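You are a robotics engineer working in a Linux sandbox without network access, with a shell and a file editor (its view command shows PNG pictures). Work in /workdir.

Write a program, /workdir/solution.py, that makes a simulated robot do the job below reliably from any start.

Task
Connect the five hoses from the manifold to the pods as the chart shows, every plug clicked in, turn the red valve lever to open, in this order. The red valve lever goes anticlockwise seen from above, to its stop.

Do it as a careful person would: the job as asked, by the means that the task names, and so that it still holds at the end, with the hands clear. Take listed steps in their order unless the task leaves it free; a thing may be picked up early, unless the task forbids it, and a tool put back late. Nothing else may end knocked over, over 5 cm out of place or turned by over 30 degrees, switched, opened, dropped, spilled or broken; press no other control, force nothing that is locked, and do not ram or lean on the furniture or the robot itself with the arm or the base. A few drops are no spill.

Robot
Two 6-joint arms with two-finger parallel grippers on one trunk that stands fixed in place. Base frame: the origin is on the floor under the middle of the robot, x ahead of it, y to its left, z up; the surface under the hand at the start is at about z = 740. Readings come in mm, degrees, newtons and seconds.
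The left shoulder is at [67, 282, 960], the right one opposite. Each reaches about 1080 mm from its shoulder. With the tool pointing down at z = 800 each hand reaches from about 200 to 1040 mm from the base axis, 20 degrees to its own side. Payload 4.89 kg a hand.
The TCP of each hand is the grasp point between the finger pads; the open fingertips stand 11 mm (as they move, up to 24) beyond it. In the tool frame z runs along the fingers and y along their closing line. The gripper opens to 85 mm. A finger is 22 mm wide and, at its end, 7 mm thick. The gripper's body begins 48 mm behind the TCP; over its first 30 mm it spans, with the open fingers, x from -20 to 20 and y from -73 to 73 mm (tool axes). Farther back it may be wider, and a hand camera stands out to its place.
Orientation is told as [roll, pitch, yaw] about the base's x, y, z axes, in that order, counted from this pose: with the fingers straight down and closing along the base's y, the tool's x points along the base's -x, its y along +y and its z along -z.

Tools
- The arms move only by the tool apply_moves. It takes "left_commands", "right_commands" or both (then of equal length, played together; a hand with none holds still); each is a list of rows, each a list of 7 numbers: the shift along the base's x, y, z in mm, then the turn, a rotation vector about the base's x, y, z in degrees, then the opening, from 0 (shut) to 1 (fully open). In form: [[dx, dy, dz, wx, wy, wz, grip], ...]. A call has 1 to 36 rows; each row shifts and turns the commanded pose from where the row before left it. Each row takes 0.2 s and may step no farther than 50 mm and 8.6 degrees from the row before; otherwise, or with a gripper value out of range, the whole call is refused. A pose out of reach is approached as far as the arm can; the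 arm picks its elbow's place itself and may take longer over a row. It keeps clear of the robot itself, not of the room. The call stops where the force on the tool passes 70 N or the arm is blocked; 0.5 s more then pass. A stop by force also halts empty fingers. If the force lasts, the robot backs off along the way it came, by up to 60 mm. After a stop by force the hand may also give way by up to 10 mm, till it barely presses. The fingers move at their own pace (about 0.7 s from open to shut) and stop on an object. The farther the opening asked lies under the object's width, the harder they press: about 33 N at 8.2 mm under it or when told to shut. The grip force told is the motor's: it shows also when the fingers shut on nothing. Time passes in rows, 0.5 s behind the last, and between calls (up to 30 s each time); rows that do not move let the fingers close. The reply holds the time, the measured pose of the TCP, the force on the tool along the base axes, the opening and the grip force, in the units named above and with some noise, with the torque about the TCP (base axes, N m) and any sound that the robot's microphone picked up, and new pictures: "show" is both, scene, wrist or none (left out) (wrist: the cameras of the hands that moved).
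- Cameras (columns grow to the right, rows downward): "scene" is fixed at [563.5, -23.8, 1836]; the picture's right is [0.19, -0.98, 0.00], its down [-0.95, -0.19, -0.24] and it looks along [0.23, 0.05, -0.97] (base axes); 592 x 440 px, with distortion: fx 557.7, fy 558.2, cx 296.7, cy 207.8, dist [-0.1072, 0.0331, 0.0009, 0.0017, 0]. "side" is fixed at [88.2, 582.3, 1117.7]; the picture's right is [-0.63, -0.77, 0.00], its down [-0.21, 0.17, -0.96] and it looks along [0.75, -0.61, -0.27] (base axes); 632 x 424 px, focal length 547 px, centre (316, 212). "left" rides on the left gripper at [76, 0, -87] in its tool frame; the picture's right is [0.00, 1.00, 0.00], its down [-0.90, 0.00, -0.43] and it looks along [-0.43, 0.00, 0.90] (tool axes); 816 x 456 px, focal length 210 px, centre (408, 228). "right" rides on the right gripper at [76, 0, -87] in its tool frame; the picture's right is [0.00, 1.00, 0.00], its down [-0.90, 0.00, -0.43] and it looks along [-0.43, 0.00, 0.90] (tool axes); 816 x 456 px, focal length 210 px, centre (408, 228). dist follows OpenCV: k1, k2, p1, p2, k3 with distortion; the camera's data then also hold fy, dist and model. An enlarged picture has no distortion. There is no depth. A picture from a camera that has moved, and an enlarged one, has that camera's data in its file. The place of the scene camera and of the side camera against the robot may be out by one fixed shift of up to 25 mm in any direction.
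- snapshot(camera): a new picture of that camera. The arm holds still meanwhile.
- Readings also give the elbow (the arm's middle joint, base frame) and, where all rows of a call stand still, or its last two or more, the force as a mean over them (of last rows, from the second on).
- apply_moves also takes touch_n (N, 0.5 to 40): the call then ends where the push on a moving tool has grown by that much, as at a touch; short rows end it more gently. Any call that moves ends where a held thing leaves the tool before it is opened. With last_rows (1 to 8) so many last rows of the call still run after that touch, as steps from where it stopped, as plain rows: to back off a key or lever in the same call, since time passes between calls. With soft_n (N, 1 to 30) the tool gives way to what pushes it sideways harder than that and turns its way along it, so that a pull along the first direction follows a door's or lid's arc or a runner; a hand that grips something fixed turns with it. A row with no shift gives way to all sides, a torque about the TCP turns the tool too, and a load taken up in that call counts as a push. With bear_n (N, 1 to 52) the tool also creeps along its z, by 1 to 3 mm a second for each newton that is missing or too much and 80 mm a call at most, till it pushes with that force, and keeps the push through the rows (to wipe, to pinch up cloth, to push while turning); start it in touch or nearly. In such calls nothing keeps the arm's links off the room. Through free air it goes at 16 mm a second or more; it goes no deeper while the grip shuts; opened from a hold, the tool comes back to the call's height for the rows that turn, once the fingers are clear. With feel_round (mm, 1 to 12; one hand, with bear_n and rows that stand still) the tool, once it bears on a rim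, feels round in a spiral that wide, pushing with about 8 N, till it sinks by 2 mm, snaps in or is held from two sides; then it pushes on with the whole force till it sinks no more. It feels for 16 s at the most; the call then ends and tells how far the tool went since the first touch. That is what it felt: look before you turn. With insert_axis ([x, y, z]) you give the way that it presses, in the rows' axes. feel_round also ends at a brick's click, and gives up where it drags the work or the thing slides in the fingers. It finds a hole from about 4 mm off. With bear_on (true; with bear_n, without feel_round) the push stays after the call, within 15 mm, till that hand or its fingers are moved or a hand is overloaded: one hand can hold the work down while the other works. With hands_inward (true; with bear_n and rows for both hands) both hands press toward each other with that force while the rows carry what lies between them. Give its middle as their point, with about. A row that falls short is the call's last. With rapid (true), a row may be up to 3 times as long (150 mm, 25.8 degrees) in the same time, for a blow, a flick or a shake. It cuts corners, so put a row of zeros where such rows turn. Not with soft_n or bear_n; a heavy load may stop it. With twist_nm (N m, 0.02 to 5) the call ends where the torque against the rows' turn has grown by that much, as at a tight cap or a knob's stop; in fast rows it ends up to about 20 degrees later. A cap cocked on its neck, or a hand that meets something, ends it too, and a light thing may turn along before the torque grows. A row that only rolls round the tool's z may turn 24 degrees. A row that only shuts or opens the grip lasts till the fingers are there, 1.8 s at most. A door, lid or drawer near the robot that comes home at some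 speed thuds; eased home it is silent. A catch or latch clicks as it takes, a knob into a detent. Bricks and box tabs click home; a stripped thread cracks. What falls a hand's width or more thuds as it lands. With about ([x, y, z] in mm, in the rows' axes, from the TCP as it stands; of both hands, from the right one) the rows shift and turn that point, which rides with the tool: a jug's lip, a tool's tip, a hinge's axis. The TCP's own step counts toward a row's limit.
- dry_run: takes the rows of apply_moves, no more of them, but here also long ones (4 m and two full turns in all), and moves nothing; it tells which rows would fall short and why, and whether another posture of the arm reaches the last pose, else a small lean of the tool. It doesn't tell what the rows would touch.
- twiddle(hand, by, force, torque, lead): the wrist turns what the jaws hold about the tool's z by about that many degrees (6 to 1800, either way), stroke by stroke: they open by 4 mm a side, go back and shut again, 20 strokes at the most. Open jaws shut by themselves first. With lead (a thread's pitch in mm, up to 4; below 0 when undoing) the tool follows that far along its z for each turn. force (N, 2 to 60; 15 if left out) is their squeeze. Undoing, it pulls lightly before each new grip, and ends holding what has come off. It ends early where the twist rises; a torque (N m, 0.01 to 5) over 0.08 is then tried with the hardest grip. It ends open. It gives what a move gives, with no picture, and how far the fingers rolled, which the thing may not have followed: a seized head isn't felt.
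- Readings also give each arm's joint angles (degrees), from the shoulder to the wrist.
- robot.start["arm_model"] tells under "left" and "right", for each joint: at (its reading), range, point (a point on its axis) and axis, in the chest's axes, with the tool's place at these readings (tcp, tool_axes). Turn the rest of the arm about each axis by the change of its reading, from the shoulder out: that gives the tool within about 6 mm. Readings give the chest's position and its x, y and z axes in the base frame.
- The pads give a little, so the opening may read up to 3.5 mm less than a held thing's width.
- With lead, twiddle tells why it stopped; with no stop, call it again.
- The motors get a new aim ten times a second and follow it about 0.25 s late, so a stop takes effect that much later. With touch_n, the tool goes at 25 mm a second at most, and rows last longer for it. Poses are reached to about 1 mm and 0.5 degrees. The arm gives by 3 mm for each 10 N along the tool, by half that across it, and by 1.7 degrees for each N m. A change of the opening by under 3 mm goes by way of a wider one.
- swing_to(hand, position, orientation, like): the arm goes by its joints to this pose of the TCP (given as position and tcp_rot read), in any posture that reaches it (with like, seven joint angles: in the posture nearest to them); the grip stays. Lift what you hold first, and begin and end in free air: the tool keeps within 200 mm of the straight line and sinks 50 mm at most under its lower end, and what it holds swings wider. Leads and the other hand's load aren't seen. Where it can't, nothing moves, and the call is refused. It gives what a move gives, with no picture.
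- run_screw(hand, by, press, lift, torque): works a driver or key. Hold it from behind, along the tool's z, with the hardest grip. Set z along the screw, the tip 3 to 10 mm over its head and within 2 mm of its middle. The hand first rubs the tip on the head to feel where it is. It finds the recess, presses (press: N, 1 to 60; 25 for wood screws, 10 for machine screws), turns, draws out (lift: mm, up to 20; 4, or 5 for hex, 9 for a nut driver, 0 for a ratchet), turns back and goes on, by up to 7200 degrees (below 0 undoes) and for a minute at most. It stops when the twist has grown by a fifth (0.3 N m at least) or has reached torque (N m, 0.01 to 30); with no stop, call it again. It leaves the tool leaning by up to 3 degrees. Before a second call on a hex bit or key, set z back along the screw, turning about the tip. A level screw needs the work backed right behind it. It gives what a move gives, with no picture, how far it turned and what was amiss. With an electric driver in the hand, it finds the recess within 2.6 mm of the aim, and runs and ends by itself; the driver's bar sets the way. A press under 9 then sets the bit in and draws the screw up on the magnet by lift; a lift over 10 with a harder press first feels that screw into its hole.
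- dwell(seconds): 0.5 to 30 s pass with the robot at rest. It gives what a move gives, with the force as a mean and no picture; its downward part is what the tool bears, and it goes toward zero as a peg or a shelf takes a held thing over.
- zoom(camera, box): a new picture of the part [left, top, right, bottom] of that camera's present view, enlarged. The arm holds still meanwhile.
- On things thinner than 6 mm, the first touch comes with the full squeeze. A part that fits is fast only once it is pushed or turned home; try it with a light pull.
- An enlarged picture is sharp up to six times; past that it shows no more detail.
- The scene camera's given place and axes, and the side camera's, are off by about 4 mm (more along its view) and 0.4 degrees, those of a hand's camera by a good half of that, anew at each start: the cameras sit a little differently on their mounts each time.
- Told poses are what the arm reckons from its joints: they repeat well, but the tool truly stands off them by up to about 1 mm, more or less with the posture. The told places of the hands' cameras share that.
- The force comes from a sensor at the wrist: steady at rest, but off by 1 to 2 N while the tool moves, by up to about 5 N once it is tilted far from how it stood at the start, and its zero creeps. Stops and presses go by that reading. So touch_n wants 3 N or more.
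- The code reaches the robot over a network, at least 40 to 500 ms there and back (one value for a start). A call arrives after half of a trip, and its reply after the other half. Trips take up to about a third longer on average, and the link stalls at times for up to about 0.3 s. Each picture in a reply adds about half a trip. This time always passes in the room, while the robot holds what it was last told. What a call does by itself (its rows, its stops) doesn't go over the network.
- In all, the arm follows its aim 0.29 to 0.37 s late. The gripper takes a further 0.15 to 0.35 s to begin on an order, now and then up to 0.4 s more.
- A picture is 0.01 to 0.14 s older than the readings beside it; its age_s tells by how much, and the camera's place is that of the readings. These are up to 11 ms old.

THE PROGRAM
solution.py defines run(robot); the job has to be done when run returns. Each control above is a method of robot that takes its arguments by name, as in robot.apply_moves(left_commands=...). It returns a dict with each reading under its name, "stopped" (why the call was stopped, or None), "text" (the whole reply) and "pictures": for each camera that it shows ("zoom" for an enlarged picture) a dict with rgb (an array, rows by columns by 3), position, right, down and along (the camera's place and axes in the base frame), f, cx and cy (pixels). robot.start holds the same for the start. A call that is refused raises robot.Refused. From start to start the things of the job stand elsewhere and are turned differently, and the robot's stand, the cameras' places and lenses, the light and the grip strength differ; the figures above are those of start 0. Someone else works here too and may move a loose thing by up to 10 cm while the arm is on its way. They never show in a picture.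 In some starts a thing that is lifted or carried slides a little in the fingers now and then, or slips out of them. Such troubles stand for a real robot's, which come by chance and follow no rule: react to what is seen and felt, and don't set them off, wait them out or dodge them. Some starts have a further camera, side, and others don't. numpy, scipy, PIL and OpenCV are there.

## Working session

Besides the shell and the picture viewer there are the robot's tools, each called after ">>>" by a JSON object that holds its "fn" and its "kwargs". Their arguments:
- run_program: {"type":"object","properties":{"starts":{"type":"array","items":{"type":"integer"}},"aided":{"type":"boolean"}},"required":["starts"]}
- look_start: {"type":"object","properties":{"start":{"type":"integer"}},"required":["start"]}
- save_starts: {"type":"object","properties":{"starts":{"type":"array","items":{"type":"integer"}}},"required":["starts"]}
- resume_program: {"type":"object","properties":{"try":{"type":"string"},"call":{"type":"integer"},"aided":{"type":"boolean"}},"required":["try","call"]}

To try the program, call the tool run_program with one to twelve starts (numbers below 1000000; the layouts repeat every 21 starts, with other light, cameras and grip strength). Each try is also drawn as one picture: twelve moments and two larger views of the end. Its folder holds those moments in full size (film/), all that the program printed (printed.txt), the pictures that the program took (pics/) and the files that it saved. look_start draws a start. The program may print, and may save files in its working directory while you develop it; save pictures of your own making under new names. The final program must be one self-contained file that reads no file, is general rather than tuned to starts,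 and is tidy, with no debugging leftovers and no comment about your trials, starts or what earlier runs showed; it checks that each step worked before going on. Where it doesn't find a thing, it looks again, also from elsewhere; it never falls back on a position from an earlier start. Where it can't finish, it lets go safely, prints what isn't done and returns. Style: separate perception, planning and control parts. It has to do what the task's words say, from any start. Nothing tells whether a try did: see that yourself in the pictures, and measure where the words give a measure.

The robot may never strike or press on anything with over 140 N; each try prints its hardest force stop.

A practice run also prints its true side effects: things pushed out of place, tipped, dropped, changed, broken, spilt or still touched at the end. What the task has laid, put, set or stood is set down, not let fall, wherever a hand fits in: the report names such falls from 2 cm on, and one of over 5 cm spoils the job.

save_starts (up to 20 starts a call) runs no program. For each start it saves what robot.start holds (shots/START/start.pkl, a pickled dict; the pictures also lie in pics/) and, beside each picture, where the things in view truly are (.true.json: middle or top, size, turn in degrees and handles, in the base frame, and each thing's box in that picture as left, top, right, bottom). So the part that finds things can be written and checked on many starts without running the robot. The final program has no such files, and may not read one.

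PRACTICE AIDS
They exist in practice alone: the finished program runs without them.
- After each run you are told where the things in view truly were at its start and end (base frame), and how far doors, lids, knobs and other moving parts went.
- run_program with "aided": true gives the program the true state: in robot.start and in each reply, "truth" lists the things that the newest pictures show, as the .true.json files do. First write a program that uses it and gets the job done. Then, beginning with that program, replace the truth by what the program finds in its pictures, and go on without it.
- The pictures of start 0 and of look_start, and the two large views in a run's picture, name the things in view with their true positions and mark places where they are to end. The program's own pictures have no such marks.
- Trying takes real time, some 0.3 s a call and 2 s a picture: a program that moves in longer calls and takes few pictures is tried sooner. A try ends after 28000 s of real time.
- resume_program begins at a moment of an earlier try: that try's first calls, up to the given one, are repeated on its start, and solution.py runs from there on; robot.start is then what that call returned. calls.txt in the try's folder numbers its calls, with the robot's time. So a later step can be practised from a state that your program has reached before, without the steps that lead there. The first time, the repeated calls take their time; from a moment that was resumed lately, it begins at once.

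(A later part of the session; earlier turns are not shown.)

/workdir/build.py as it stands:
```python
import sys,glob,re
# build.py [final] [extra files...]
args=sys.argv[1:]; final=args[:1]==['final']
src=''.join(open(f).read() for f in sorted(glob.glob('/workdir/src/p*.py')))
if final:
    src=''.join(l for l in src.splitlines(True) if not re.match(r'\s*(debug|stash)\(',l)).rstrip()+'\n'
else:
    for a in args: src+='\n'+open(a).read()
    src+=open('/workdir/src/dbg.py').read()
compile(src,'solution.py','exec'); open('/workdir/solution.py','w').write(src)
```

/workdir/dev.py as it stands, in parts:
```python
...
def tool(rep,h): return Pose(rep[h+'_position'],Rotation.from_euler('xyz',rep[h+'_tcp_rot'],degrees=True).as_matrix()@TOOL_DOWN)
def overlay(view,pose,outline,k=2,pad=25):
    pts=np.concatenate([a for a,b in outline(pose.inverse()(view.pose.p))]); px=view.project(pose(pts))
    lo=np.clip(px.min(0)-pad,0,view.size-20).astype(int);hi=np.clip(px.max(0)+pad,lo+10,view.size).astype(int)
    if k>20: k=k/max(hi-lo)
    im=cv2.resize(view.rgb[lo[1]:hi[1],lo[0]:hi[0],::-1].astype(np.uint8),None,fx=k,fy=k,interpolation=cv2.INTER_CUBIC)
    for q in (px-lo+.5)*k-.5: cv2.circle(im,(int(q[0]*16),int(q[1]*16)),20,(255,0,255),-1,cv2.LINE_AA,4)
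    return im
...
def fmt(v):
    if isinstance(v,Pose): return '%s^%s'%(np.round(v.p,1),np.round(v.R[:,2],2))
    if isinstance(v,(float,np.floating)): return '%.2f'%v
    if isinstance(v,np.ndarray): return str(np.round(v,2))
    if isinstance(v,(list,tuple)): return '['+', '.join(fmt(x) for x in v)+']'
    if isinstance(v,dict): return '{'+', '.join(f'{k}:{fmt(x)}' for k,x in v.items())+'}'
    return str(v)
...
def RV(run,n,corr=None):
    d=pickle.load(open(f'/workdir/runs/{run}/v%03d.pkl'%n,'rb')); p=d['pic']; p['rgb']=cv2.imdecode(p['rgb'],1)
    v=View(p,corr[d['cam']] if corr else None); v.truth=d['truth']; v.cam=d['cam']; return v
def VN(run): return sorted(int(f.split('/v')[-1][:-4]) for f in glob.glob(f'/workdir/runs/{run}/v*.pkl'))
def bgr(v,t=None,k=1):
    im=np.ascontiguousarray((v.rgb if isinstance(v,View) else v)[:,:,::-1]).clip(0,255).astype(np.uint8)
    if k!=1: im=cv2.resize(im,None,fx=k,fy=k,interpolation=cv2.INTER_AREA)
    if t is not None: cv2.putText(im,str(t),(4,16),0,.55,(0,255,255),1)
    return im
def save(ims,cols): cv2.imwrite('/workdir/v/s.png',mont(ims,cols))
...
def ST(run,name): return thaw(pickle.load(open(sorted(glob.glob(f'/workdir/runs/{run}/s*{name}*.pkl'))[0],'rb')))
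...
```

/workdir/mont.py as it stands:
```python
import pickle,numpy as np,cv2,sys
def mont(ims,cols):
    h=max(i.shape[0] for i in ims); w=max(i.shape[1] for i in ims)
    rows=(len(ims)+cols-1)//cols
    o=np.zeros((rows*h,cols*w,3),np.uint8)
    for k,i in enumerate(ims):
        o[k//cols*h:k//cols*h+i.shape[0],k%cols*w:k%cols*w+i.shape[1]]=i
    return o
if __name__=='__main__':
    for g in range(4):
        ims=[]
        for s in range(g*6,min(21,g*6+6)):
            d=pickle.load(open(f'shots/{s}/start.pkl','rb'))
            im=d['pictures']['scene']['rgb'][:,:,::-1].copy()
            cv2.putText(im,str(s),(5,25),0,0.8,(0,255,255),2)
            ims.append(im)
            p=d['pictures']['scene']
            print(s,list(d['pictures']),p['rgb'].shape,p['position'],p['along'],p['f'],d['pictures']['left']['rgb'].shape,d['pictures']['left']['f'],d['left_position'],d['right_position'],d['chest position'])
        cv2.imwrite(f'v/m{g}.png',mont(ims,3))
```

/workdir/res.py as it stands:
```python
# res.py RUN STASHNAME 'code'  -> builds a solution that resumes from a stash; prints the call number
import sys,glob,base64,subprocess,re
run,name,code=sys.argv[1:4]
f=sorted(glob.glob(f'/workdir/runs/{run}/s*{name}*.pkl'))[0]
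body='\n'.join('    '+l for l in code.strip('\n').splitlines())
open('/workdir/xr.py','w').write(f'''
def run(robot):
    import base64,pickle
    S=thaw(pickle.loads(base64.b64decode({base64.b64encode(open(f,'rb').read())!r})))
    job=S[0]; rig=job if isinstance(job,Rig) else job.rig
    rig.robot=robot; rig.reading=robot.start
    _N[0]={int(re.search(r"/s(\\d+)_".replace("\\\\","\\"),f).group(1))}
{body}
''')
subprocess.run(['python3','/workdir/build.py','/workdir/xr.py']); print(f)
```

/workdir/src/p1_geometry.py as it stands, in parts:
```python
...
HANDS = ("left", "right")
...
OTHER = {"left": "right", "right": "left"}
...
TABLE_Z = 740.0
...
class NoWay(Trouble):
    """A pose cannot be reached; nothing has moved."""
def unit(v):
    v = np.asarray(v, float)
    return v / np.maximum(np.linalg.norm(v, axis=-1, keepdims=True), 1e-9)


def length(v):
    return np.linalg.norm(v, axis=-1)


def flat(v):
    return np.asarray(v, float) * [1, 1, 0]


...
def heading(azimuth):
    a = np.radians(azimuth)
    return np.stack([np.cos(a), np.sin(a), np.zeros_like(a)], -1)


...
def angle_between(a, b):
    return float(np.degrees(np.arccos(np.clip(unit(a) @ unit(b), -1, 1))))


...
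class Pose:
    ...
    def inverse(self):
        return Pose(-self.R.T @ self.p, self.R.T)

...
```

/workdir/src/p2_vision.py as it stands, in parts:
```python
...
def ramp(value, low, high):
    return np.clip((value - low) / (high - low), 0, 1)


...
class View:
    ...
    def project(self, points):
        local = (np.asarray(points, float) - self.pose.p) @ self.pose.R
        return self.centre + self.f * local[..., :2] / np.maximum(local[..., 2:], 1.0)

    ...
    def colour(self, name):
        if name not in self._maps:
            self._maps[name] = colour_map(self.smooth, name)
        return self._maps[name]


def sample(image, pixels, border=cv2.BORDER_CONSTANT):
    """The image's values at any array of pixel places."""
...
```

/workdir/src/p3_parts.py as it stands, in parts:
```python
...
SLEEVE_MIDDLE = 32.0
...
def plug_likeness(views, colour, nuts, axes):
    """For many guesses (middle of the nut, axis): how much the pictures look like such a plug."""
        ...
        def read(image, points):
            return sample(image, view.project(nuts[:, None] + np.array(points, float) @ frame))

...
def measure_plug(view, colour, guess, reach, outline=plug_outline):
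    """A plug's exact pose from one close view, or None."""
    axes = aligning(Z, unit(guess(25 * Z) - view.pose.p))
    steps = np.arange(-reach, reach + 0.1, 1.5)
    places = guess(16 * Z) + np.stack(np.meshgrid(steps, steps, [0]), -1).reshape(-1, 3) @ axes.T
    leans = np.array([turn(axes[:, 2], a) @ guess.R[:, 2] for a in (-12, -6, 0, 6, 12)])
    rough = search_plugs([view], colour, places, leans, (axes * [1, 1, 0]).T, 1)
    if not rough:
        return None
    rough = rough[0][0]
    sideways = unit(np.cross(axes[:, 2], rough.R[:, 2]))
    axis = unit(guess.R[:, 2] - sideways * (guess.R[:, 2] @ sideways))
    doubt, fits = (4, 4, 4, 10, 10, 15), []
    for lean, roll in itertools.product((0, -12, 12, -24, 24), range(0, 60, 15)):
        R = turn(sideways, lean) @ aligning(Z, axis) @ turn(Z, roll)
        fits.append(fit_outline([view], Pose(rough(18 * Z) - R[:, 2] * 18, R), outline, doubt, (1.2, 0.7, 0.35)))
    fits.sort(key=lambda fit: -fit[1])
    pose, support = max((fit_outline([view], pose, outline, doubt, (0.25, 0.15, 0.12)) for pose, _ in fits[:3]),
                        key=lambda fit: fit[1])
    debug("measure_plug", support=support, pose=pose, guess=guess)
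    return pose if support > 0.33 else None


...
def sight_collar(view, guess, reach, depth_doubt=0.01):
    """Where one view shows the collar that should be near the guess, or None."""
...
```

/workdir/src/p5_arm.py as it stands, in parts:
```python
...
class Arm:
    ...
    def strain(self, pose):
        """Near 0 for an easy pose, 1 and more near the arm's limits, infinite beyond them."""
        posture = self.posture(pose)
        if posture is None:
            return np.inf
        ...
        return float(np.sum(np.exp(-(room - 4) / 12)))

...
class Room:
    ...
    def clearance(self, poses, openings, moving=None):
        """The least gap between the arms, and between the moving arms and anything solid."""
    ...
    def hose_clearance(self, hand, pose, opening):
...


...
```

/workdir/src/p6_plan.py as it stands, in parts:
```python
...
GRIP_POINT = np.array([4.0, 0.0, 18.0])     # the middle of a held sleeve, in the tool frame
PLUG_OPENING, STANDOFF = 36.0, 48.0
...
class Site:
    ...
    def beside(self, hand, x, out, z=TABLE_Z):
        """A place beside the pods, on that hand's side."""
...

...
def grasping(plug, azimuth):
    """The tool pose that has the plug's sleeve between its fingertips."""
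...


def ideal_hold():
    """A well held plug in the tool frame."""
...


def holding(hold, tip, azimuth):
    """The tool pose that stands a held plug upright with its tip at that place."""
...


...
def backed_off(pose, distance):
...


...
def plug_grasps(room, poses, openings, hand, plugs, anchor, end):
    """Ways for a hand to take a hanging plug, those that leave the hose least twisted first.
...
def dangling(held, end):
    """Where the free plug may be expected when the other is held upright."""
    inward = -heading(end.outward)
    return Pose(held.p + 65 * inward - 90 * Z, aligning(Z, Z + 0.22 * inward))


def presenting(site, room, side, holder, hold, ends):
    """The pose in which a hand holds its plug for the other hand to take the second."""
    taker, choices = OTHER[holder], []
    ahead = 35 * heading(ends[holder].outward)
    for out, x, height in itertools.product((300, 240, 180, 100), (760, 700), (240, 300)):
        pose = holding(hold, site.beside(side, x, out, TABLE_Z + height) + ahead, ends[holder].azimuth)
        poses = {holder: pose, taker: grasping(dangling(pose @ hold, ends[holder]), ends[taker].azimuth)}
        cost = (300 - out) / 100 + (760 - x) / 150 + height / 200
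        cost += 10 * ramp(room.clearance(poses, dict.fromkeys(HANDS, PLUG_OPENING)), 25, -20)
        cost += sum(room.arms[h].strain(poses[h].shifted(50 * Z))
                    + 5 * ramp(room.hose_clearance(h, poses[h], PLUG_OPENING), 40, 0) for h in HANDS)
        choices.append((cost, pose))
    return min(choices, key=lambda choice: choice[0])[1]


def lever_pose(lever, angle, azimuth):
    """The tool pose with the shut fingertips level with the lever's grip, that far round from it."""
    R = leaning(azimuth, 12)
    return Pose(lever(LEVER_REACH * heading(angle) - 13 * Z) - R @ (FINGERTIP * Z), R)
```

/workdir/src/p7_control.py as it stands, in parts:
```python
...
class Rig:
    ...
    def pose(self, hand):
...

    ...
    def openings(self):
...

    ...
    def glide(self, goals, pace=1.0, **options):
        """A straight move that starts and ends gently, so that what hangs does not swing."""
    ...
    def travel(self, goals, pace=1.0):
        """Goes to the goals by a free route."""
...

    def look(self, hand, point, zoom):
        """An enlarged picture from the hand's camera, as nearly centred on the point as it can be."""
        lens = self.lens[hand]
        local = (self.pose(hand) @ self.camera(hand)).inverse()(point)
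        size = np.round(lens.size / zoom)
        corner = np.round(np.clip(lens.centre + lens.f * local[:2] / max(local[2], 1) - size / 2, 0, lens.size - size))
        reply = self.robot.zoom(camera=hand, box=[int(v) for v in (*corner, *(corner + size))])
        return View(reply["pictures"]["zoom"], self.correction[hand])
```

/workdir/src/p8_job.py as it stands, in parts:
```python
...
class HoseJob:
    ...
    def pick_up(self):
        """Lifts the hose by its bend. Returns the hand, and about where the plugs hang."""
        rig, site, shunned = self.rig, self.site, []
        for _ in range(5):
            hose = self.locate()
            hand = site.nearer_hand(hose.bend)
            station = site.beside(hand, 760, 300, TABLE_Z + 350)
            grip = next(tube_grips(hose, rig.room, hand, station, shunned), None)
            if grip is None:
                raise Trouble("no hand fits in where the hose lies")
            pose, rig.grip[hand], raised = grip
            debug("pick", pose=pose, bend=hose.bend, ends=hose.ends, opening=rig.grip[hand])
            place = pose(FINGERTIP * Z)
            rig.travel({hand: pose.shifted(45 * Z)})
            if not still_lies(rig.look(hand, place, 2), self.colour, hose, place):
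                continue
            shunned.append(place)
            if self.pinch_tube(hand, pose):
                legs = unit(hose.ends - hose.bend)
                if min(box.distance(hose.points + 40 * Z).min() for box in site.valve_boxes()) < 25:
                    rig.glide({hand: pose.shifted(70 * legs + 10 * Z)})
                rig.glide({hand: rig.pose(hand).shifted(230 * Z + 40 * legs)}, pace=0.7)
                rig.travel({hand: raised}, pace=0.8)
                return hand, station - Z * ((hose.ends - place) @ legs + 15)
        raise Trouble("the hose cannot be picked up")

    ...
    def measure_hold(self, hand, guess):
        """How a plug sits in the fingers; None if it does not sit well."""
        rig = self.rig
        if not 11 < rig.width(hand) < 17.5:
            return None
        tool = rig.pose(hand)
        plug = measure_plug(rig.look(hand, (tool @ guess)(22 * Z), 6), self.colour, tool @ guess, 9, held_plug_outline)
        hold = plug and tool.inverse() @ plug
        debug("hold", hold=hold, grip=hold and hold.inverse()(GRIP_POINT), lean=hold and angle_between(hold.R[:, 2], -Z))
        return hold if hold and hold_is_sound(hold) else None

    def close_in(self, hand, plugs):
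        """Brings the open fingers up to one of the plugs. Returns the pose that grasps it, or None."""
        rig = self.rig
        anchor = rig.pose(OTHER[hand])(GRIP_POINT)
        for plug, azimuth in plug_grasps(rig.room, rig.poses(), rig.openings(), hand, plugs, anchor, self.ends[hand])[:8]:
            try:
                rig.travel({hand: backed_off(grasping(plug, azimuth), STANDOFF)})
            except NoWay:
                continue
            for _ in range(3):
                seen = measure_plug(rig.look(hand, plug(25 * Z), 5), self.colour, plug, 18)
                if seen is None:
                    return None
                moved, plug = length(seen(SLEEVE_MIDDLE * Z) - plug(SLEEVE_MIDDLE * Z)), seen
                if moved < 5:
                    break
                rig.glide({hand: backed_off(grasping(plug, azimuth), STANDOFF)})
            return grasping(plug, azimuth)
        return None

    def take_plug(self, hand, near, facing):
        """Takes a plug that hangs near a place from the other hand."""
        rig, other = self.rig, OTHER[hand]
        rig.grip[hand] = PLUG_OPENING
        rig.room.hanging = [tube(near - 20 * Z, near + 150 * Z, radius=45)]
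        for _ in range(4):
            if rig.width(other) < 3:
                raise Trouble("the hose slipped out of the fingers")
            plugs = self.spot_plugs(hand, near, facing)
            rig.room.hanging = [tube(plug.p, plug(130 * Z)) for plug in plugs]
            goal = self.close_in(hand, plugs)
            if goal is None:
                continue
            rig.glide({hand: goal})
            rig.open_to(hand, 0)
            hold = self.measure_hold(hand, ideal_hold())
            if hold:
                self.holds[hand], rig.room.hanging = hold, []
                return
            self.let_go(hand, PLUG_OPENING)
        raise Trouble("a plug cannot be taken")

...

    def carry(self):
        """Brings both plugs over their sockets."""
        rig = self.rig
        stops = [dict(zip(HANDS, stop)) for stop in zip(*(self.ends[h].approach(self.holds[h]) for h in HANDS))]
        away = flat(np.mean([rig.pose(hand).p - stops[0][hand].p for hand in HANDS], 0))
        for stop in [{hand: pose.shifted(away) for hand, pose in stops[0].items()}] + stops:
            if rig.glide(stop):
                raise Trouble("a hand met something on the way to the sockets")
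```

View /workdir/v/s.png

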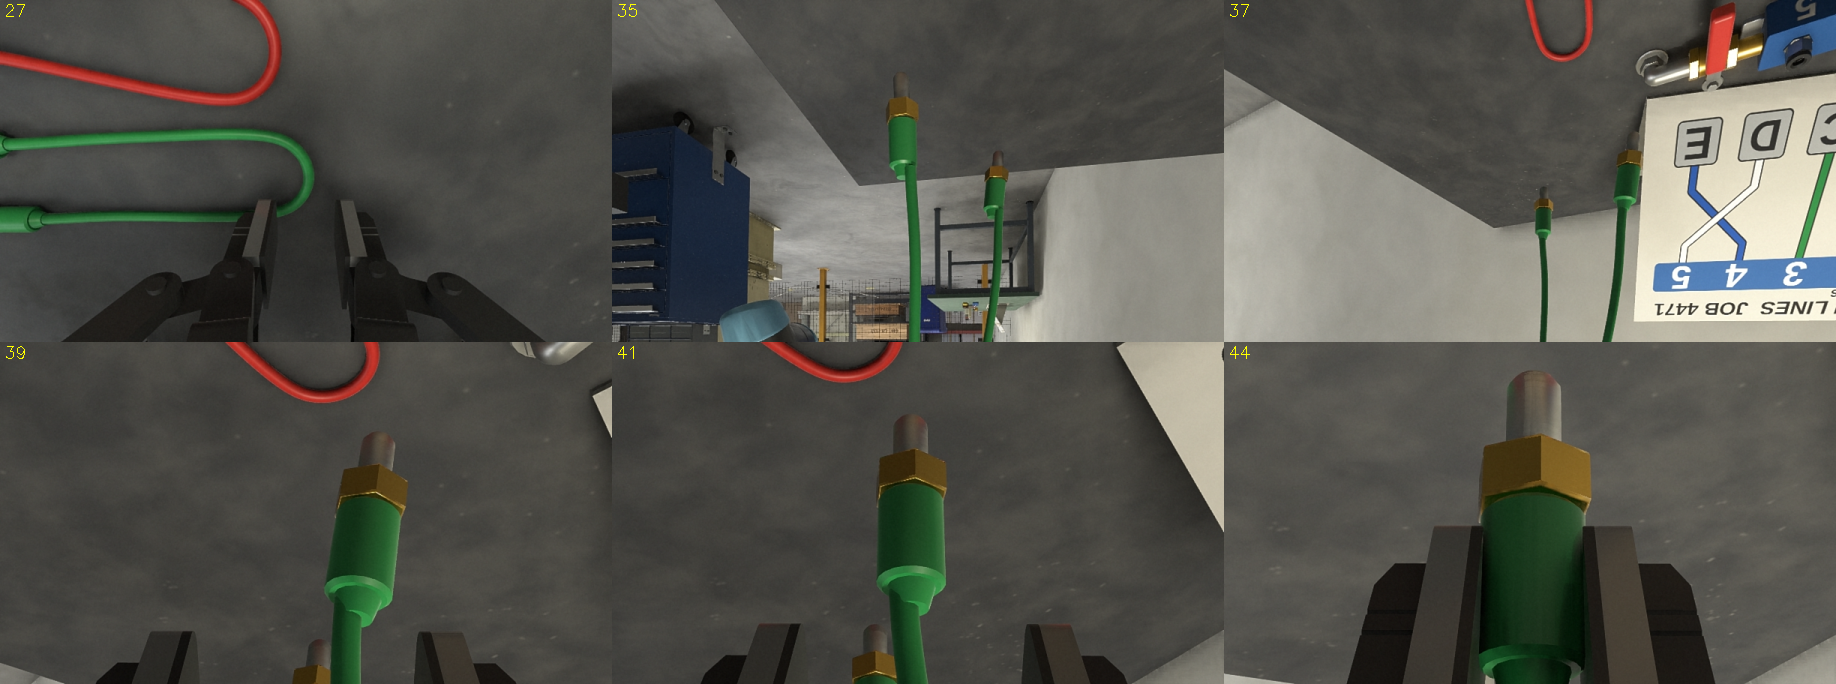

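```bash
cd /workdir && python3 - <<'E'
s=open('src/p3_parts.py').read()
s=s.replace('''    if not rough:
        return None
    rough = rough[0][0]
''','''    rough = rough[0][0] if rough else guess
''')
s=s.replace('''    return pose if support > 0.33 else None''','''    brass = sample(view.colour("brass"), view.project(pose(18 * Z + 7 * unit(flat(pose.inverse()(view.pose.p))))))
    return pose if support > (0.33 if brass > 0.3 else 0.45) else None''')
open('src/p3_parts.py','w').write(s)
s=open('src/p8_job.py').read()
s=s.replace("(tool @ guess)(22 * Z), 6)","(tool @ guess)(27 * Z), 4.8)")
open('src/p8_job.py','w').write(s)
from dev import *
job,giver,near=ST('011_start7','picked'); rig=job.rig
ims=[]
for n in (44,56,68,81):
    v=RV('011_start7',n,rig.correction); tool=v.told@rig.mount['left'].inverse(); g=tool@ideal_hold()
    print(plug_likeness([v],'green',g(18*Z)[None],g.R[:,2][None]))
    p=measure_plug(v,'green',g,9,held_plug_outline); h=tool.inverse()@p; print(fmt(h),h.inverse()(GRIP_POINT),angle_between(h.R[:,2],-Z))
    ims.append(overlay(v,p,held_plug_outline,1))
save(ims,4)
E
python3 res.py 011_start7 picked '
giver,near=S[1:]; self=job
taker = OTHER[giver]
self.take_plug(taker, near, SIDE[taker] * 105)
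self.let_go(giver, 30)
pose = presenting(self.site, rig.room, giver, taker, self.holds[taker], self.ends)
near = dangling(pose @ self.holds[taker], self.ends[taker])(18 * Z)
facing = self.ends[giver].azimuth
rig.travel({taker: pose, giver: viewpoint(rig.camera(giver), near, facing + SIDE[giver] * 25, 45, 250)})
stash("first", self, giver, near)
self.take_plug(giver, near, facing)
stash("both",job)
job.carry()
stash("hover",job)
for h in HANDS: rig.look(h,job.ends[h].socket+15*Z,4)
'
```

```text
[0.24]
  # measure_plug support=0.57 pose=[ 775.5 -224.   898.9]^[-0.08 -0.16  0.98] guess=[ 775.6 -224.2  899. ]^[-0.07 -0.17  0.98]
[21.2  0.1 45.1]^[-0.53 -0.   -0.85] [-0.22 -0.35 32.1 ] 31.685486300783634
[0.23]
  # measure_plug support=0.57 pose=[ 771.5 -226.4  898.3]^[-0.06 -0.15  0.99] guess=[ 771.6 -226.3  898.2]^[-0.05 -0.15  0.99]
[20.8 -0.1 45. ]^[-0.52  0.01 -0.85] [-0.14 -0.13 31.82] 31.613569635331526
[0.22]
  # measure_plug support=0.57 pose=[ 772.4 -226.2  898.6]^[-0.06 -0.15  0.99] guess=[ 772.  -225.8  898.8]^[-0.06 -0.16  0.99]
[20.5 -0.  45.6]^[-0.52  0.   -0.85] [-0.27  0.25 32.17] 31.528822113115265
[0.22]
  # measure_plug support=0.60 pose=[ 772.9 -226.   898.4]^[-0.06 -0.15  0.99] guess=[ 771.8 -225.2  899.9]^[-0.06 -0.15  0.99]
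[20.5  0.2 47.1]^[-0.53 -0.   -0.85] [-0.93  1.1  33.38] 31.981335086877934
/workdir/runs/011_start7/s033_picked.pkl
```

>>> {"fn": "resume_program", "kwargs": {"try": "011_start7", "call": 33, "aided": true}}

```text
start 7: the program crashed; ended at 104 s after 11 calls; force stops 0; side effects: vl green hose a is still touched; picture: runs/012_start7/film.png
truly, at the start (base frame, mm): red hose middle [782.0, -290.0, 744.0]; red hose plug middle [684.0, -249.0, 747.0], turned -100.0 degrees; red hose plug middle [675.0, -292.0, 747.0], turned -101.0 degrees; yellow hose middle [776.0, 317.0, 744.0]; yellow hose plug middle [671.0, 339.0, 747.0], turned -90.0 degrees; yellow hose plug middle [671.0, 295.0, 747.0], turned -90.0 degrees; green hose middle [797.0, -365.0, 744.0]; green hose plug middle [691.0, -345.0, 747.0], turned -88.0 degrees; green hose plug middle [694.0, -389.0, 747.0], turned -89.0 degrees; blue hose middle [856.0, 257.0, 744.0]; blue hose plug middle [749.0, 256.0, 747.0], turned -78.0 degrees; blue hose plug middle [759.0, 213.0, 747.0], turned -78.0 degrees; white hose middle [863.0, 422.0, 744.0]; white hose plug middle [776.0, 483.0, 747.0], turned -113.0 degrees; white hose plug middle [759.0, 443.0, 747.0], turned -113.0 degrees; red valve lever middle [856.0, -170.0, 785.0], turned to 0.0 degrees (shut 0.0, open 90.0)
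truly, at the end (base frame, mm): red hose middle [783.0, -289.0, 744.0]; red hose plug middle [684.0, -249.0, 747.0], turned -100.0 degrees; red hose plug middle [676.0, -292.0, 747.0], turned -101.0 degrees; yellow hose middle [776.0, 317.0, 744.0]; yellow hose plug middle [671.0, 339.0, 747.0], turned -90.0 degrees; yellow hose plug middle [671.0, 295.0, 747.0], turned -90.0 degrees; green hose middle [796.0, -315.0, 944.0]; green hose plug middle [768.0, -232.0, 920.0], turned -57.0 degrees; green hose plug middle [801.0, -320.0, 799.0], turned -68.0 degrees; blue hose middle [856.0, 257.0, 744.0]; blue hose plug middle [749.0, 256.0, 747.0], turned -78.0 degrees; blue hose plug middle [759.0, 213.0, 747.0], turned -78.0 degrees; white hose middle [863.0, 422.0, 744.0]; white hose plug middle [776.0, 483.0, 747.0], turned -113.0 degrees; white hose plug middle [759.0, 443.0, 747.0], turned -113.0 degrees; red valve lever middle [856.0, -170.0, 785.0], turned to 0.0 degrees (shut 0.0, open 90.0)
truly, parts that move: red valve lever turns from 0 (shut) to 90 (open) degrees: 0 at the start, 0 to 0 on the way, 0 at the end
real 32 s cpu 2 s
Traceback (most recent call last):
  File "solution.py", line 1559, in run
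    try: _run(_Proxy(robot))
         ~~~~^^^^^^^^^^^^^^^
  File "solution.py", line 1507, in run
    rig.travel({taker: pose, giver: viewpoint(rig.camera(giver), near, facing + SIDE[giver] * 25, 45, 250)})
    ~~~~~~~~~~^^^^^^^^^^^^^^^^^^^^^^^^^^^^^^^^^^^^^^^^^^^^^^^^^^^^^^^^^^^^^^^^^^^^^^^^^^^^^^^^^^^^^^^^^^^^^^
  File "solution.py", line 1221, in travel
    for stop in plan_route(self.room, self.poses(), goals, self.openings()):
                ~~~~~~~~~~^^^^^^^^^^^^^^^^^^^^^^^^^^^^^^^^^^^^^^^^^^^^^^^^^
  File "solution.py", line 878, in plan_route
    raise NoWay("a pose is out of reach or blocked")
<run_path>.NoWay: a pose is out of reach or blocked
```

```bash
cd /workdir && grep -v zoom runs/012*/log.txt | cut -c1-250
```

```text
34 t88.1 apply {'left_commands': 26} L [778.2, -191.8, 1053.7] [0.2, -61.8, -100.3] F[1.3, 2.3, 0.3] w35.9/0.1 
36 t92.6 apply {'left_commands': 18} L [659.1, -254.4, 1053.0] [0.1, -62.0, -24.9] F[2.0, 0.0, -1.5] w35.9/0.1 
  # spot_plugs near=[ 760.   -300.44  910.31] plugs=[[[ 761.4 -231.5  898.7]^[ 0.09 -0.11  0.99], 0.96], [[ 813.7 -313.6  894.3]^[ 0.04 -0.01  1.  ], 0.88]]
38 t96.3 apply {'left_commands': 12} L [748.9, -217.8, 992.4] [0.2, -23.9, -50.0] F[0.3, 0.3, -0.7] w35.9/0.0 
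  # measure_plug support=0.61 pose=[ 767.9 -228.1  898.7]^[-0.04 -0.14  0.99] guess=[ 761.4 -231.5  898.7]^[ 0.09 -0.11  0.99]
40 t98.4 apply {'left_commands': 5} L [762.0, -230.1, 947.6] [7.5, -26.9, -53.8] F[1.0, 0.3, -0.7] w35.9/0.0 
41 t99.8 apply {'left_commands': 2} L [762.0, -230.1, 947.6] [7.5, -26.9, -53.8] F[0.7, 0.4, -0.7] w14.4/30.9 
  # measure_plug support=0.66 pose=[ 769.1 -230.   897.6]^[-0.04 -0.12  0.99] guess=[ 767.7 -227.9  898.2]^[-0.03 -0.14  0.99]
  # hold hold=[18.9 -0.3 46.8]^[-0.52  0.   -0.86] grip=[-1.06  1.79 32.39] lean=31.01
43 t101.8 apply {'right_commands': 2} R [760.2, -300.6, 1090.3] [78.3, 1.2, -52.3] F[1.5, -0.4, -1.9] w30.3/0.1 
44 t103.7 apply {'right_commands': 6} R [705.7, -342.4, 1104.8] [78.4, 1.2, -52.4] F[1.2, 0.0, -2.1] w30.3/0.0 
```

```bash
cd /workdir && python3 - <<'E'
s=open('src/p6_plan.py').read()
old=s[s.index("def presenting("):s.index("def lever_pose")]
new='''def presenting(site, room, side, holder, hold, ends):
    """Poses, the best first, in which one hand holds its plug and the other waits to take the second."""
    taker, choices = OTHER[holder], []
    ahead = 35 * heading(ends[holder].outward)
    for out, x, height in itertools.product((300, 240, 180, 100), (760, 700), (250, 310)):
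        pose = holding(hold, site.beside(side, x, out, TABLE_Z + height) + ahead, ends[holder].azimuth)
        grasp = grasping(dangling(pose @ hold, ends[holder]), ends[taker].azimuth)
        cost = (300 - out) / 100 + (760 - x) / 150 + height / 200
        for poses in ({holder: pose, taker: backed_off(grasp, distance)} for distance in (0, 130)):
            cost += 10 * ramp(room.clearance(poses, dict.fromkeys(HANDS, PLUG_OPENING)), 25, -20)
            cost += sum(room.arms[h].strain(poses[h]) + 3 * ramp(room.hose_clearance(h, poses[h], PLUG_OPENING), 40, 0)
                        for h in HANDS)
        choices.append((cost, poses))
    return [poses for cost, poses in sorted(choices, key=lambda choice: choice[0]) if cost < np.inf]


'''
s=s.replace(old,new).replace("held.p + 65 * inward - 90 * Z","held.p + 75 * inward - 105 * Z")
open('src/p6_plan.py','w').write(s)
s=open('src/p7_control.py').read()
s=s.replace('''    def look(self''','''    def travel_to_any(self, choices):
        """Goes to the first of the goals that can be reached, and tells which it was."""
        for index, goals in enumerate(choices):
            try:
                self.travel(goals)
                return index
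            except NoWay:
                continue
        raise NoWay("none of the poses can be reached")

    def look(self''')
open('src/p7_control.py','w').write(s)
s=open('src/p8_job.py').read()
old=s[s.index("        pose = presenting("):s.index("    def carry")]
new='''        self.take_second_plug(giver, giver)

    def take_second_plug(self, hand, side):
        rig, holder = self.rig, OTHER[hand]
        rig.travel_to_any(presenting(self.site, rig.room, side, holder, self.holds[holder], self.ends))
        near = dangling(rig.pose(holder) @ self.holds[holder], self.ends[holder])(18 * Z)
        self.take_plug(hand, near, self.ends[hand].azimuth)

'''
s=s.replace(old,new).replace("760, 300, TABLE_Z + 350","740, 300, TABLE_Z + 380")
old=s[s.index("        for plug, azimuth in plug_grasps"):s.index("    def take_plug")]
new='''        grasps = plug_grasps(rig.room, rig.poses(), rig.openings(), hand, plugs, anchor, self.ends[hand])[:8]
        plug, azimuth = grasps[rig.travel_to_any({hand: backed_off(grasping(*grasp), STANDOFF)} for grasp in grasps)]
        for _ in range(3):
            seen = measure_plug(rig.look(hand, plug(25 * Z), 5), self.colour, plug, 18)
            if seen is None:
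                return None
            moved, plug = length(seen(SLEEVE_MIDDLE * Z) - plug(SLEEVE_MIDDLE * Z)), seen
            if moved < 5:
                break
            rig.glide({hand: backed_off(grasping(plug, azimuth), STANDOFF)})
        return grasping(plug, azimuth)

'''
s=s.replace(old,new)
open('src/p8_job.py','w').write(s)
E
python3 res.py 011_start7 picked '
giver,near=S[1:]; self=job
taker = OTHER[giver]
self.take_plug(taker, near, SIDE[taker] * 105)
self.let_go(giver, 30)
self.take_second_plug(giver, giver)
stash("both",job)
job.carry()
stash("hover",job)
for h in HANDS: rig.look(h,job.ends[h].socket+15*Z,4)
'
```

```text
/workdir/runs/011_start7/s033_picked.pkl
```

>>> {"fn": "resume_program", "kwargs": {"try": "011_start7", "call": 33, "aided": true}}

```text
start 7: the program ran to its end; ended at 138 s after 32 calls; force stops 0; side effects: vl green hose a is still touched; vl green hose b is still touched; picture: runs/013_start7/film.png
truly, at the start (base frame, mm): red hose middle [782.0, -290.0, 744.0]; red hose plug middle [684.0, -249.0, 747.0], turned -100.0 degrees; red hose plug middle [675.0, -292.0, 747.0], turned -101.0 degrees; yellow hose middle [776.0, 317.0, 744.0]; yellow hose plug middle [671.0, 339.0, 747.0], turned -90.0 degrees; yellow hose plug middle [671.0, 295.0, 747.0], turned -90.0 degrees; green hose middle [797.0, -365.0, 744.0]; green hose plug middle [691.0, -345.0, 747.0], turned -88.0 degrees; green hose plug middle [694.0, -389.0, 747.0], turned -89.0 degrees; blue hose middle [856.0, 257.0, 744.0]; blue hose plug middle [749.0, 256.0, 747.0], turned -78.0 degrees; blue hose plug middle [759.0, 213.0, 747.0], turned -78.0 degrees; white hose middle [863.0, 422.0, 744.0]; white hose plug middle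 [776.0, 483.0, 747.0], turned -113.0 degrees; white hose plug middle [759.0, 443.0, 747.0], turned -113.0 degrees; red valve lever middle [856.0, -170.0, 785.0], turned to 0.0 degrees (shut 0.0, open 90.0)
truly, at the end (base frame, mm): red hose middle [783.0, -289.0, 744.0]; red hose plug middle [684.0, -249.0, 747.0], turned -100.0 degrees; red hose plug middle [676.0, -292.0, 747.0], turned -101.0 degrees; yellow hose middle [776.0, 317.0, 744.0]; yellow hose plug middle [671.0, 339.0, 747.0], turned -90.0 degrees; yellow hose plug middle [671.0, 295.0, 747.0], turned -90.0 degrees; green hose middle [814.0, 2.0, 912.0]; green hose plug middle [728.0, 1.0, 814.0], turned -7.0 degrees; green hose plug middle [898.0, 0.0, 816.0], turned -33.0 degrees; blue hose middle [856.0, 257.0, 744.0]; blue hose plug middle [749.0, 256.0, 747.0], turned -78.0 degrees; blue hose plug middle [759.0, 213.0, 747.0], turned -78.0 degrees; white hose middle [863.0, 422.0, 744.0]; white hose plug middle [776.0, 483.0, 747.0], turned -113.0 degrees; white hose plug middle [759.0, 443.0, 747.0], turned -113.0 degrees; red valve lever middle [856.0, -170.0, 785.0], turned to 0.0 degrees (shut 0.0, open 90.0)
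truly, parts that move: red valve lever turns from 0 (shut) to 90 (open) degrees: 0 at the start, 0 to 0 on the way, 0 at the end
real 80 s cpu 4 s
```

```bash
cd /workdir && grep -v zoom runs/013*/log.txt | tail -n +9| cut -c1-250
```

```text
43 t101.6 apply {'left_commands': 2} L [766.2, -229.1, 948.3] [9.1, -26.8, -54.3] F[1.0, 0.6, -0.5] w14.4/30.7 
  # measure_plug support=0.65 pose=[ 772.4 -226.1  898.5]^[-0.06 -0.15  0.99] guess=[ 772.8 -226.1  899.1]^[-0.05 -0.16  0.99]
  # hold hold=[21.3 -0.4 45.5]^[-0.52 -0.   -0.86] grip=[ 0.76 -0.23 32.49] lean=31.11
45 t103.5 apply {'right_commands': 2} R [760.2, -300.6, 1090.3] [78.3, 1.2, -52.3] F[1.2, -0.4, -2.1] w30.3/0.2 
46 t105.4 apply {'right_commands': 6} R [705.7, -342.4, 1105.0] [78.4, 1.2, -52.4] F[1.4, -0.6, -2.3] w30.3/0.1 
47 t111.7 apply {'left_commands': 27, 'right_commands': 27} L [719.8, -100.5, 1039.8] [0.2, -31.3, -0.3] F[0.9, -0.7, -1.9] w14.4/30.7 | R [815.5, -173.0, 1044.6] [13.3, -28.1, 68.2] F[0.3, -0.4, -0.4] w30.3/0.1 
48 t114.6 apply {'right_commands': 11} R [824.0, -208.7, 1043.7] [-0.1, -61.9, 100.0] F[0.8, 0.2, -0.7] w36.3/0.1 
50 t117.7 apply {'right_commands': 11} R [802.8, -112.2, 1080.6] [-0.1, -27.9, 75.1] F[0.9, -0.1, -0.5] w36.3/0.0 
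  # spot_plugs near=[ 804.07 -100.69  902.43] plugs=[[[ 794.3 -112.8  888.4]^[0.2  0.2  0.96], 0.61]]
52 t120.6 apply {'right_commands': 8} R [748.4, -195.4, 1080.2] [15.2, -21.8, 93.1] F[-0.1, 0.1, 0.1] w36.3/0.1 
53 t122.7 apply {'right_commands': 7} R [818.8, -124.6, 980.0] [14.7, -21.8, 93.3] F[-0.4, 0.0, 0.1] w36.3/0.0 
  # measure_plug support=0.60 pose=[795.  -96.3 887.2]^[ 0.21 -0.06  0.97] guess=[ 794.3 -112.8  888.4]^[0.2  0.2  0.96]
55 t124.9 apply {'right_commands': 5} R [819.2, -134.1, 972.0] [14.4, -37.0, 91.7] F[0.1, -0.1, -0.6] w36.3/0.1 
  # measure_plug support=0.63 pose=[794.9 -99.9 886.2]^[ 0.2  -0.09  0.98] guess=[795.  -96.3 887.2]^[ 0.21 -0.06  0.97]
57 t127.0 apply {'right_commands': 5} R [805.9, -109.9, 933.8] [13.7, -38.1, 92.2] F[0.5, 0.5, -0.6] w36.3/0.0 
58 t128.7 apply {'right_commands': 2} R [806.0, -109.9, 933.8] [13.7, -38.1, 92.2] F[0.8, 0.0, 0.2] w14.4/30.8 
  # measure_plug support=0.68 pose=[ 796.  -103.2  886.4]^[ 0.2  -0.09  0.98] guess=[794.9 -99.8 886.4]^[ 0.2  -0.08  0.98]
  # hold hold=[23.7 -0.4 42.8]^[-0.53  0.01 -0.85] grip=[ 2.38  2.85 31.43] lean=31.68
  == both
60 t131.6 apply {'left_commands': 8, 'right_commands': 8} L [657.1, -79.9, 1025.8] [-0.1, -31.0, 0.3] F[1.4, -0.2, -0.8] w14.4/31.5 | R [869.0, -130.4, 1025.9] [0.2, -31.6, 74.9] F[-0.2, 0.0, -1.5] w14.4/31.1 
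61 t133.5 apply {'left_commands': 6, 'right_commands': 6} L [613.1, 0.5, 1023.8] [-0.2, -31.1, -0.3] F[1.4, -1.1, -0.6] w14.4/31.1 | R [824.9, -50.5, 1026.7] [0.5, -32.1, 74.8] F[0.5, -0.2, -1.7] w14.4/30.4 
62 t135.6 apply {'left_commands': 7, 'right_commands': 7} L [688.8, 0.4, 905.1] [-0.2, -30.9, 0.2] F[1.1, -0.3, -1.2] w14.4/30.9 | R [890.4, -36.2, 905.7] [0.7, -31.4, 74.7] F[0.2, 0.0, -0.9] w14.4/31.2 
63 t137.5 apply {'left_commands': 6, 'right_commands': 6} L [723.5, 0.9, 841.7] [0.1, -31.2, 0.2] F[0.7, -0.3, -0.7] w14.4/31.0 | R [897.9, -2.3, 843.0] [0.6, -31.8, 74.5] F[0.3, -0.1, -1.1] w14.4/31.1 
  == hover
```

```bash
cd /workdir && tail -5 runs/013_start7/calls.txt | cut -c1-150; python3 - <<'E'
from dev import *
job,=ST('013_start7','hover'); rig=job.rig
ims=[]
for n,h in ((64,'left'),(65,'right')):
    v=RV('013_start7',n,rig.correction); tool=v.told@rig.mount[h].inverse(); g=tool@job.holds[h]
    p=measure_plug(v,'green',g,9,held_plug_outline); c=sight_collar(v,job.ends[h].socket,4); print(c,job.ends[h].socket)
    ims.append(bgr(v,n))
ims+=[bgr(RV('013_start7',n),n) for n in (49,51)]
save(ims,2)
E
```

```text
61 133.5 s apply_moves
62 135.6 s apply_moves
63 137.5 s apply_moves
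64 137.6 s zoom
65 137.9 s zoom
  # measure_plug support=0.61 pose=[728.9   1.  791.3]^[ 0.01 -0.    1.  ] guess=[728.4   0.5 791.9]^[-0. -0.  1.]
[728.06  -0.24 785.01] [728.83  -0.26 785.01]
  # measure_plug support=0.59 pose=[898.4   0.3 793.7]^[0. 0. 1.] guess=[899.3   1.  794.6]^[ 0. -0.  1.]
[900.15  -0.16 787.51] [899.09  -0.08 787.51]
```

View /workdir/v/s.png

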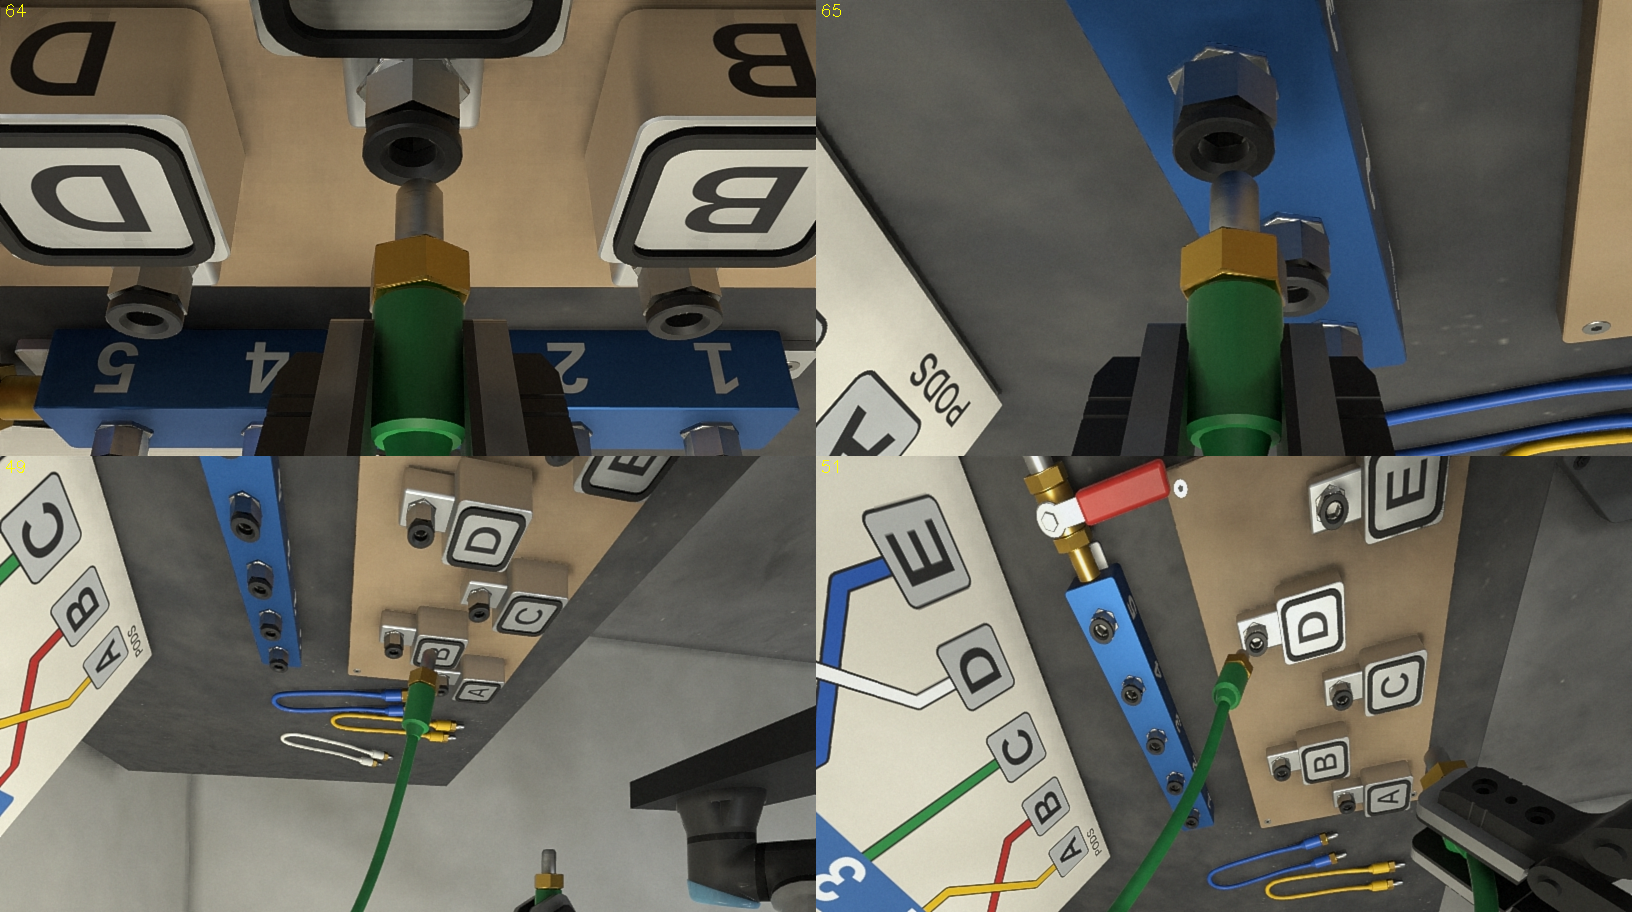

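```bash
cd /workdir && python3 res.py 013_start7 hover '
for h in HANDS:
    v=rig.look(h,job.ends[h].socket+20*Z,3.7); g=rig.pose(h)@job.holds[h]
    p=measure_plug(v,"green",g,9,held_plug_outline); c=sight_collar(v,job.ends[h].socket,4)
    job.holds[h]=rig.pose(h).inverse()@p
    rig.shift(h,c+2*Z-p.p,2)
def rep(h): debug("tip",tip=(rig.pose(h)@job.holds[h]).p-job.ends[h].socket,F=rig.force(h),keys=[k for k in rig.reading if not k.startswith(("left","right","chest"))])
h="left"
for i in range(14):
    rig.shift(h,-2*Z,1,rest=2); rep(h)
    if rig.force(h)[2]>35: break
rig.look(h,job.ends[h].socket+10*Z,4.5)
for i in range(10):
    rig.shift(h,1.5*Z,1,rest=2); rep(h)
    if rig.force(h)[2]<-8: break
rig.look(h,job.ends[h].socket+10*Z,4.5)
h="right"
rig.play({h:np.zeros((5,6))},bear_n=25,feel_round=4,insert_axis=[0,0,-1]); rep(h); print(rig.reading["text"][-700:])
rig.look(h,job.ends[h].socket+10*Z,4.5)
'
```

```text
/workdir/runs/013_start7/s063_hover.pkl
```

>>> {"fn": "resume_program", "kwargs": {"try": "013_start7", "call": 63}}

```text
start 7: the program crashed; ended at 139 s after 3 calls; force stops 0; side effects: vl green hose a is still touched; vl green hose b is still touched; vl green hose is still touched; picture: runs/014_start7/film.png
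truly, at the start (base frame, mm): red hose middle [782.0, -290.0, 744.0]; red hose plug middle [684.0, -249.0, 747.0], turned -100.0 degrees; red hose plug middle [675.0, -292.0, 747.0], turned -101.0 degrees; yellow hose middle [776.0, 317.0, 744.0]; yellow hose plug middle [671.0, 339.0, 747.0], turned -90.0 degrees; yellow hose plug middle [671.0, 295.0, 747.0], turned -90.0 degrees; green hose middle [797.0, -365.0, 744.0]; green hose plug middle [691.0, -345.0, 747.0], turned -88.0 degrees; green hose plug middle [694.0, -389.0, 747.0], turned -89.0 degrees; blue hose middle [856.0, 257.0, 744.0]; blue hose plug middle [749.0, 256.0, 747.0], turned -78.0 degrees; blue hose plug middle [759.0, 213.0, 747.0], turned -78.0 degrees; white hose middle [863.0, 422.0, 744.0]; white hose plug middle [776.0, 483.0, 747.0], turned -113.0 degrees; white hose plug middle [759.0, 443.0, 747.0], turned -113.0 degrees; red valve lever middle [856.0, -170.0, 785.0], turned to 0.0 degrees (shut 0.0, open 90.0)
truly, at the end (base frame, mm): red hose middle [783.0, -289.0, 744.0]; red hose plug middle [684.0, -249.0, 747.0], turned -100.0 degrees; red hose plug middle [676.0, -292.0, 747.0], turned -101.0 degrees; yellow hose middle [776.0, 317.0, 744.0]; yellow hose plug middle [671.0, 339.0, 747.0], turned -90.0 degrees; yellow hose plug middle [671.0, 295.0, 747.0], turned -90.0 degrees; green hose middle [814.0, 16.0, 907.0]; green hose plug middle [727.0, 0.0, 810.0], turned -7.0 degrees; green hose plug middle [896.0, -19.0, 820.0], turned -26.0 degrees; blue hose middle [856.0, 257.0, 744.0]; blue hose plug middle [749.0, 256.0, 747.0], turned -78.0 degrees; blue hose plug middle [759.0, 213.0, 747.0], turned -78.0 degrees; white hose middle [863.0, 422.0, 744.0]; white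 hose plug middle [776.0, 483.0, 747.0], turned -113.0 degrees; white hose plug middle [759.0, 443.0, 747.0], turned -113.0 degrees; red valve lever middle [856.0, -170.0, 785.0], turned to 0.0 degrees (shut 0.0, open 90.0)
truly, parts that move: red valve lever turns from 0 (shut) to 90 (open) degrees: 0 at the start, 0 to 0 on the way, 0 at the end
real 5 s cpu 1 s
Traceback (most recent call last):
  File "solution.py", line 1571, in run
    try: _run(_Proxy(robot))
         ~~~~^^^^^^^^^^^^^^^
  File "solution.py", line 1511, in run
    job.holds[h]=rig.pose(h).inverse()@p
                 ~~~~~~~~~~~~~~~~~~~~~^~
  File "solution.py", line 85, in __matmul__
    return Pose(self(other.p), self.R @ other.R)
                     ^^^^^^^
AttributeError: 'NoneType' object has no attribute 'p'
```

```bash
cd /workdir && grep -v zoom runs/014*/log.txt | sed -e 's/apply.*F\[/F[/' -e 's/keys=.time, stopped, text, pictures.//' | cut -c1-200
```

```text
  # measure_plug support=0.69 pose=[729.    0.5 791.4]^[ 0. -0.  1.] guess=[728.5   0.1 791.7]^[ 0. -0.  1.]
65 t139.1 F[1.0, -0.2, -1.0] w14.4/30.4 
  # measure_plug support=0.29 pose=[900.9 -20.  793.4]^[-0.02  0.44  0.9 ] guess=[898.6  -0.1 793.9]^[0. 0. 1.]
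```

```bash
cd /workdir; ls runs/014_start7 runs/014_start7/film; python3 - <<'E'
from dev import *
save([bgr(RV('014_start7',n),n) for n in VN('014_start7')],2)
E
```

```text
runs/014_start7:
calls.txt
film
film.png
log.txt
pics
printed.txt
solution.py
v064.pkl
v066.pkl

runs/014_start7/film:
00_77s.png
01_82s.png
02_88s.png
03_96s.png
04_102s.png
05_112s.png
06_112s.png
07_118s.png
08_125s.png
09_132s.png
10_139s.png
11_139s.png
```

View /workdir/v/s.png

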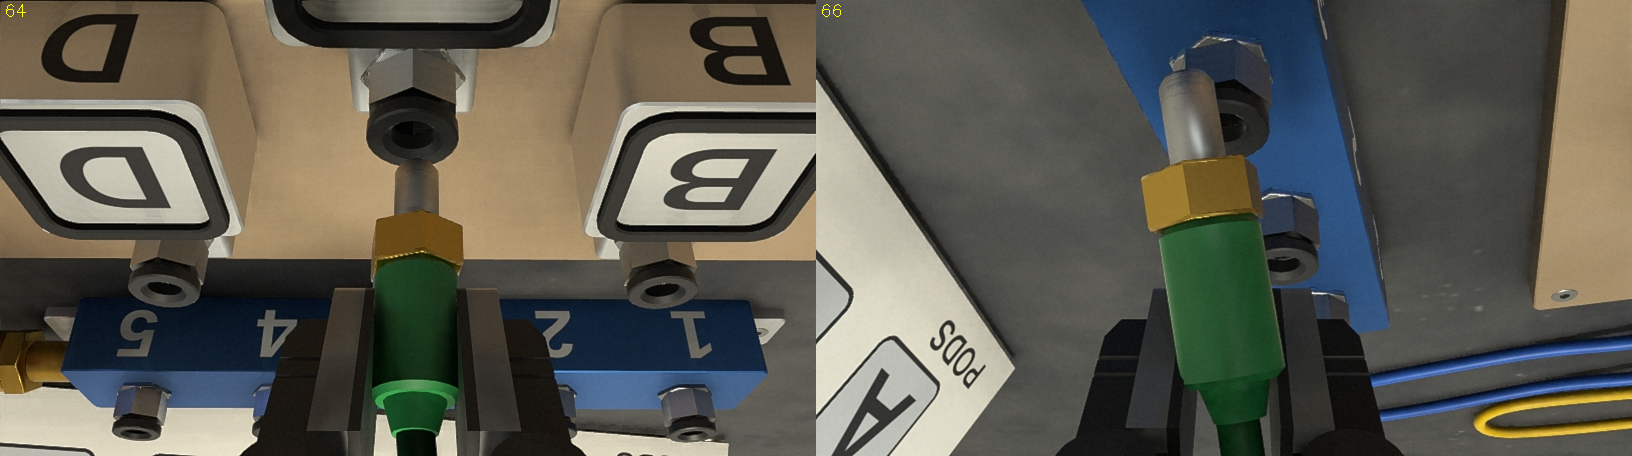

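```bash
cd /workdir && ls runs/013_start7/film; tail -8 runs/014_start7/calls.txt; python3 - <<'E'
from dev import *
ims=[cv2.imread(f) for f in sorted(glob.glob('runs/014_start7/film/*'))[8:11]]
print(ims[0].shape)
save(ims,3)
E
```

```text
00_77s.png
01_82s.png
02_88s.png
03_88s.png
04_96s.png
05_102s.png
06_112s.png
07_118s.png
08_125s.png
09_125s.png
10_132s.png
11_138s.png
59 128.8 s zoom
60 131.6 s apply_moves
61 133.5 s apply_moves
62 135.6 s apply_moves
63 137.5 s apply_moves
64 137.6 s zoom
65 139.1 s apply_moves
66 139.2 s zoom
(400, 640, 3)
```

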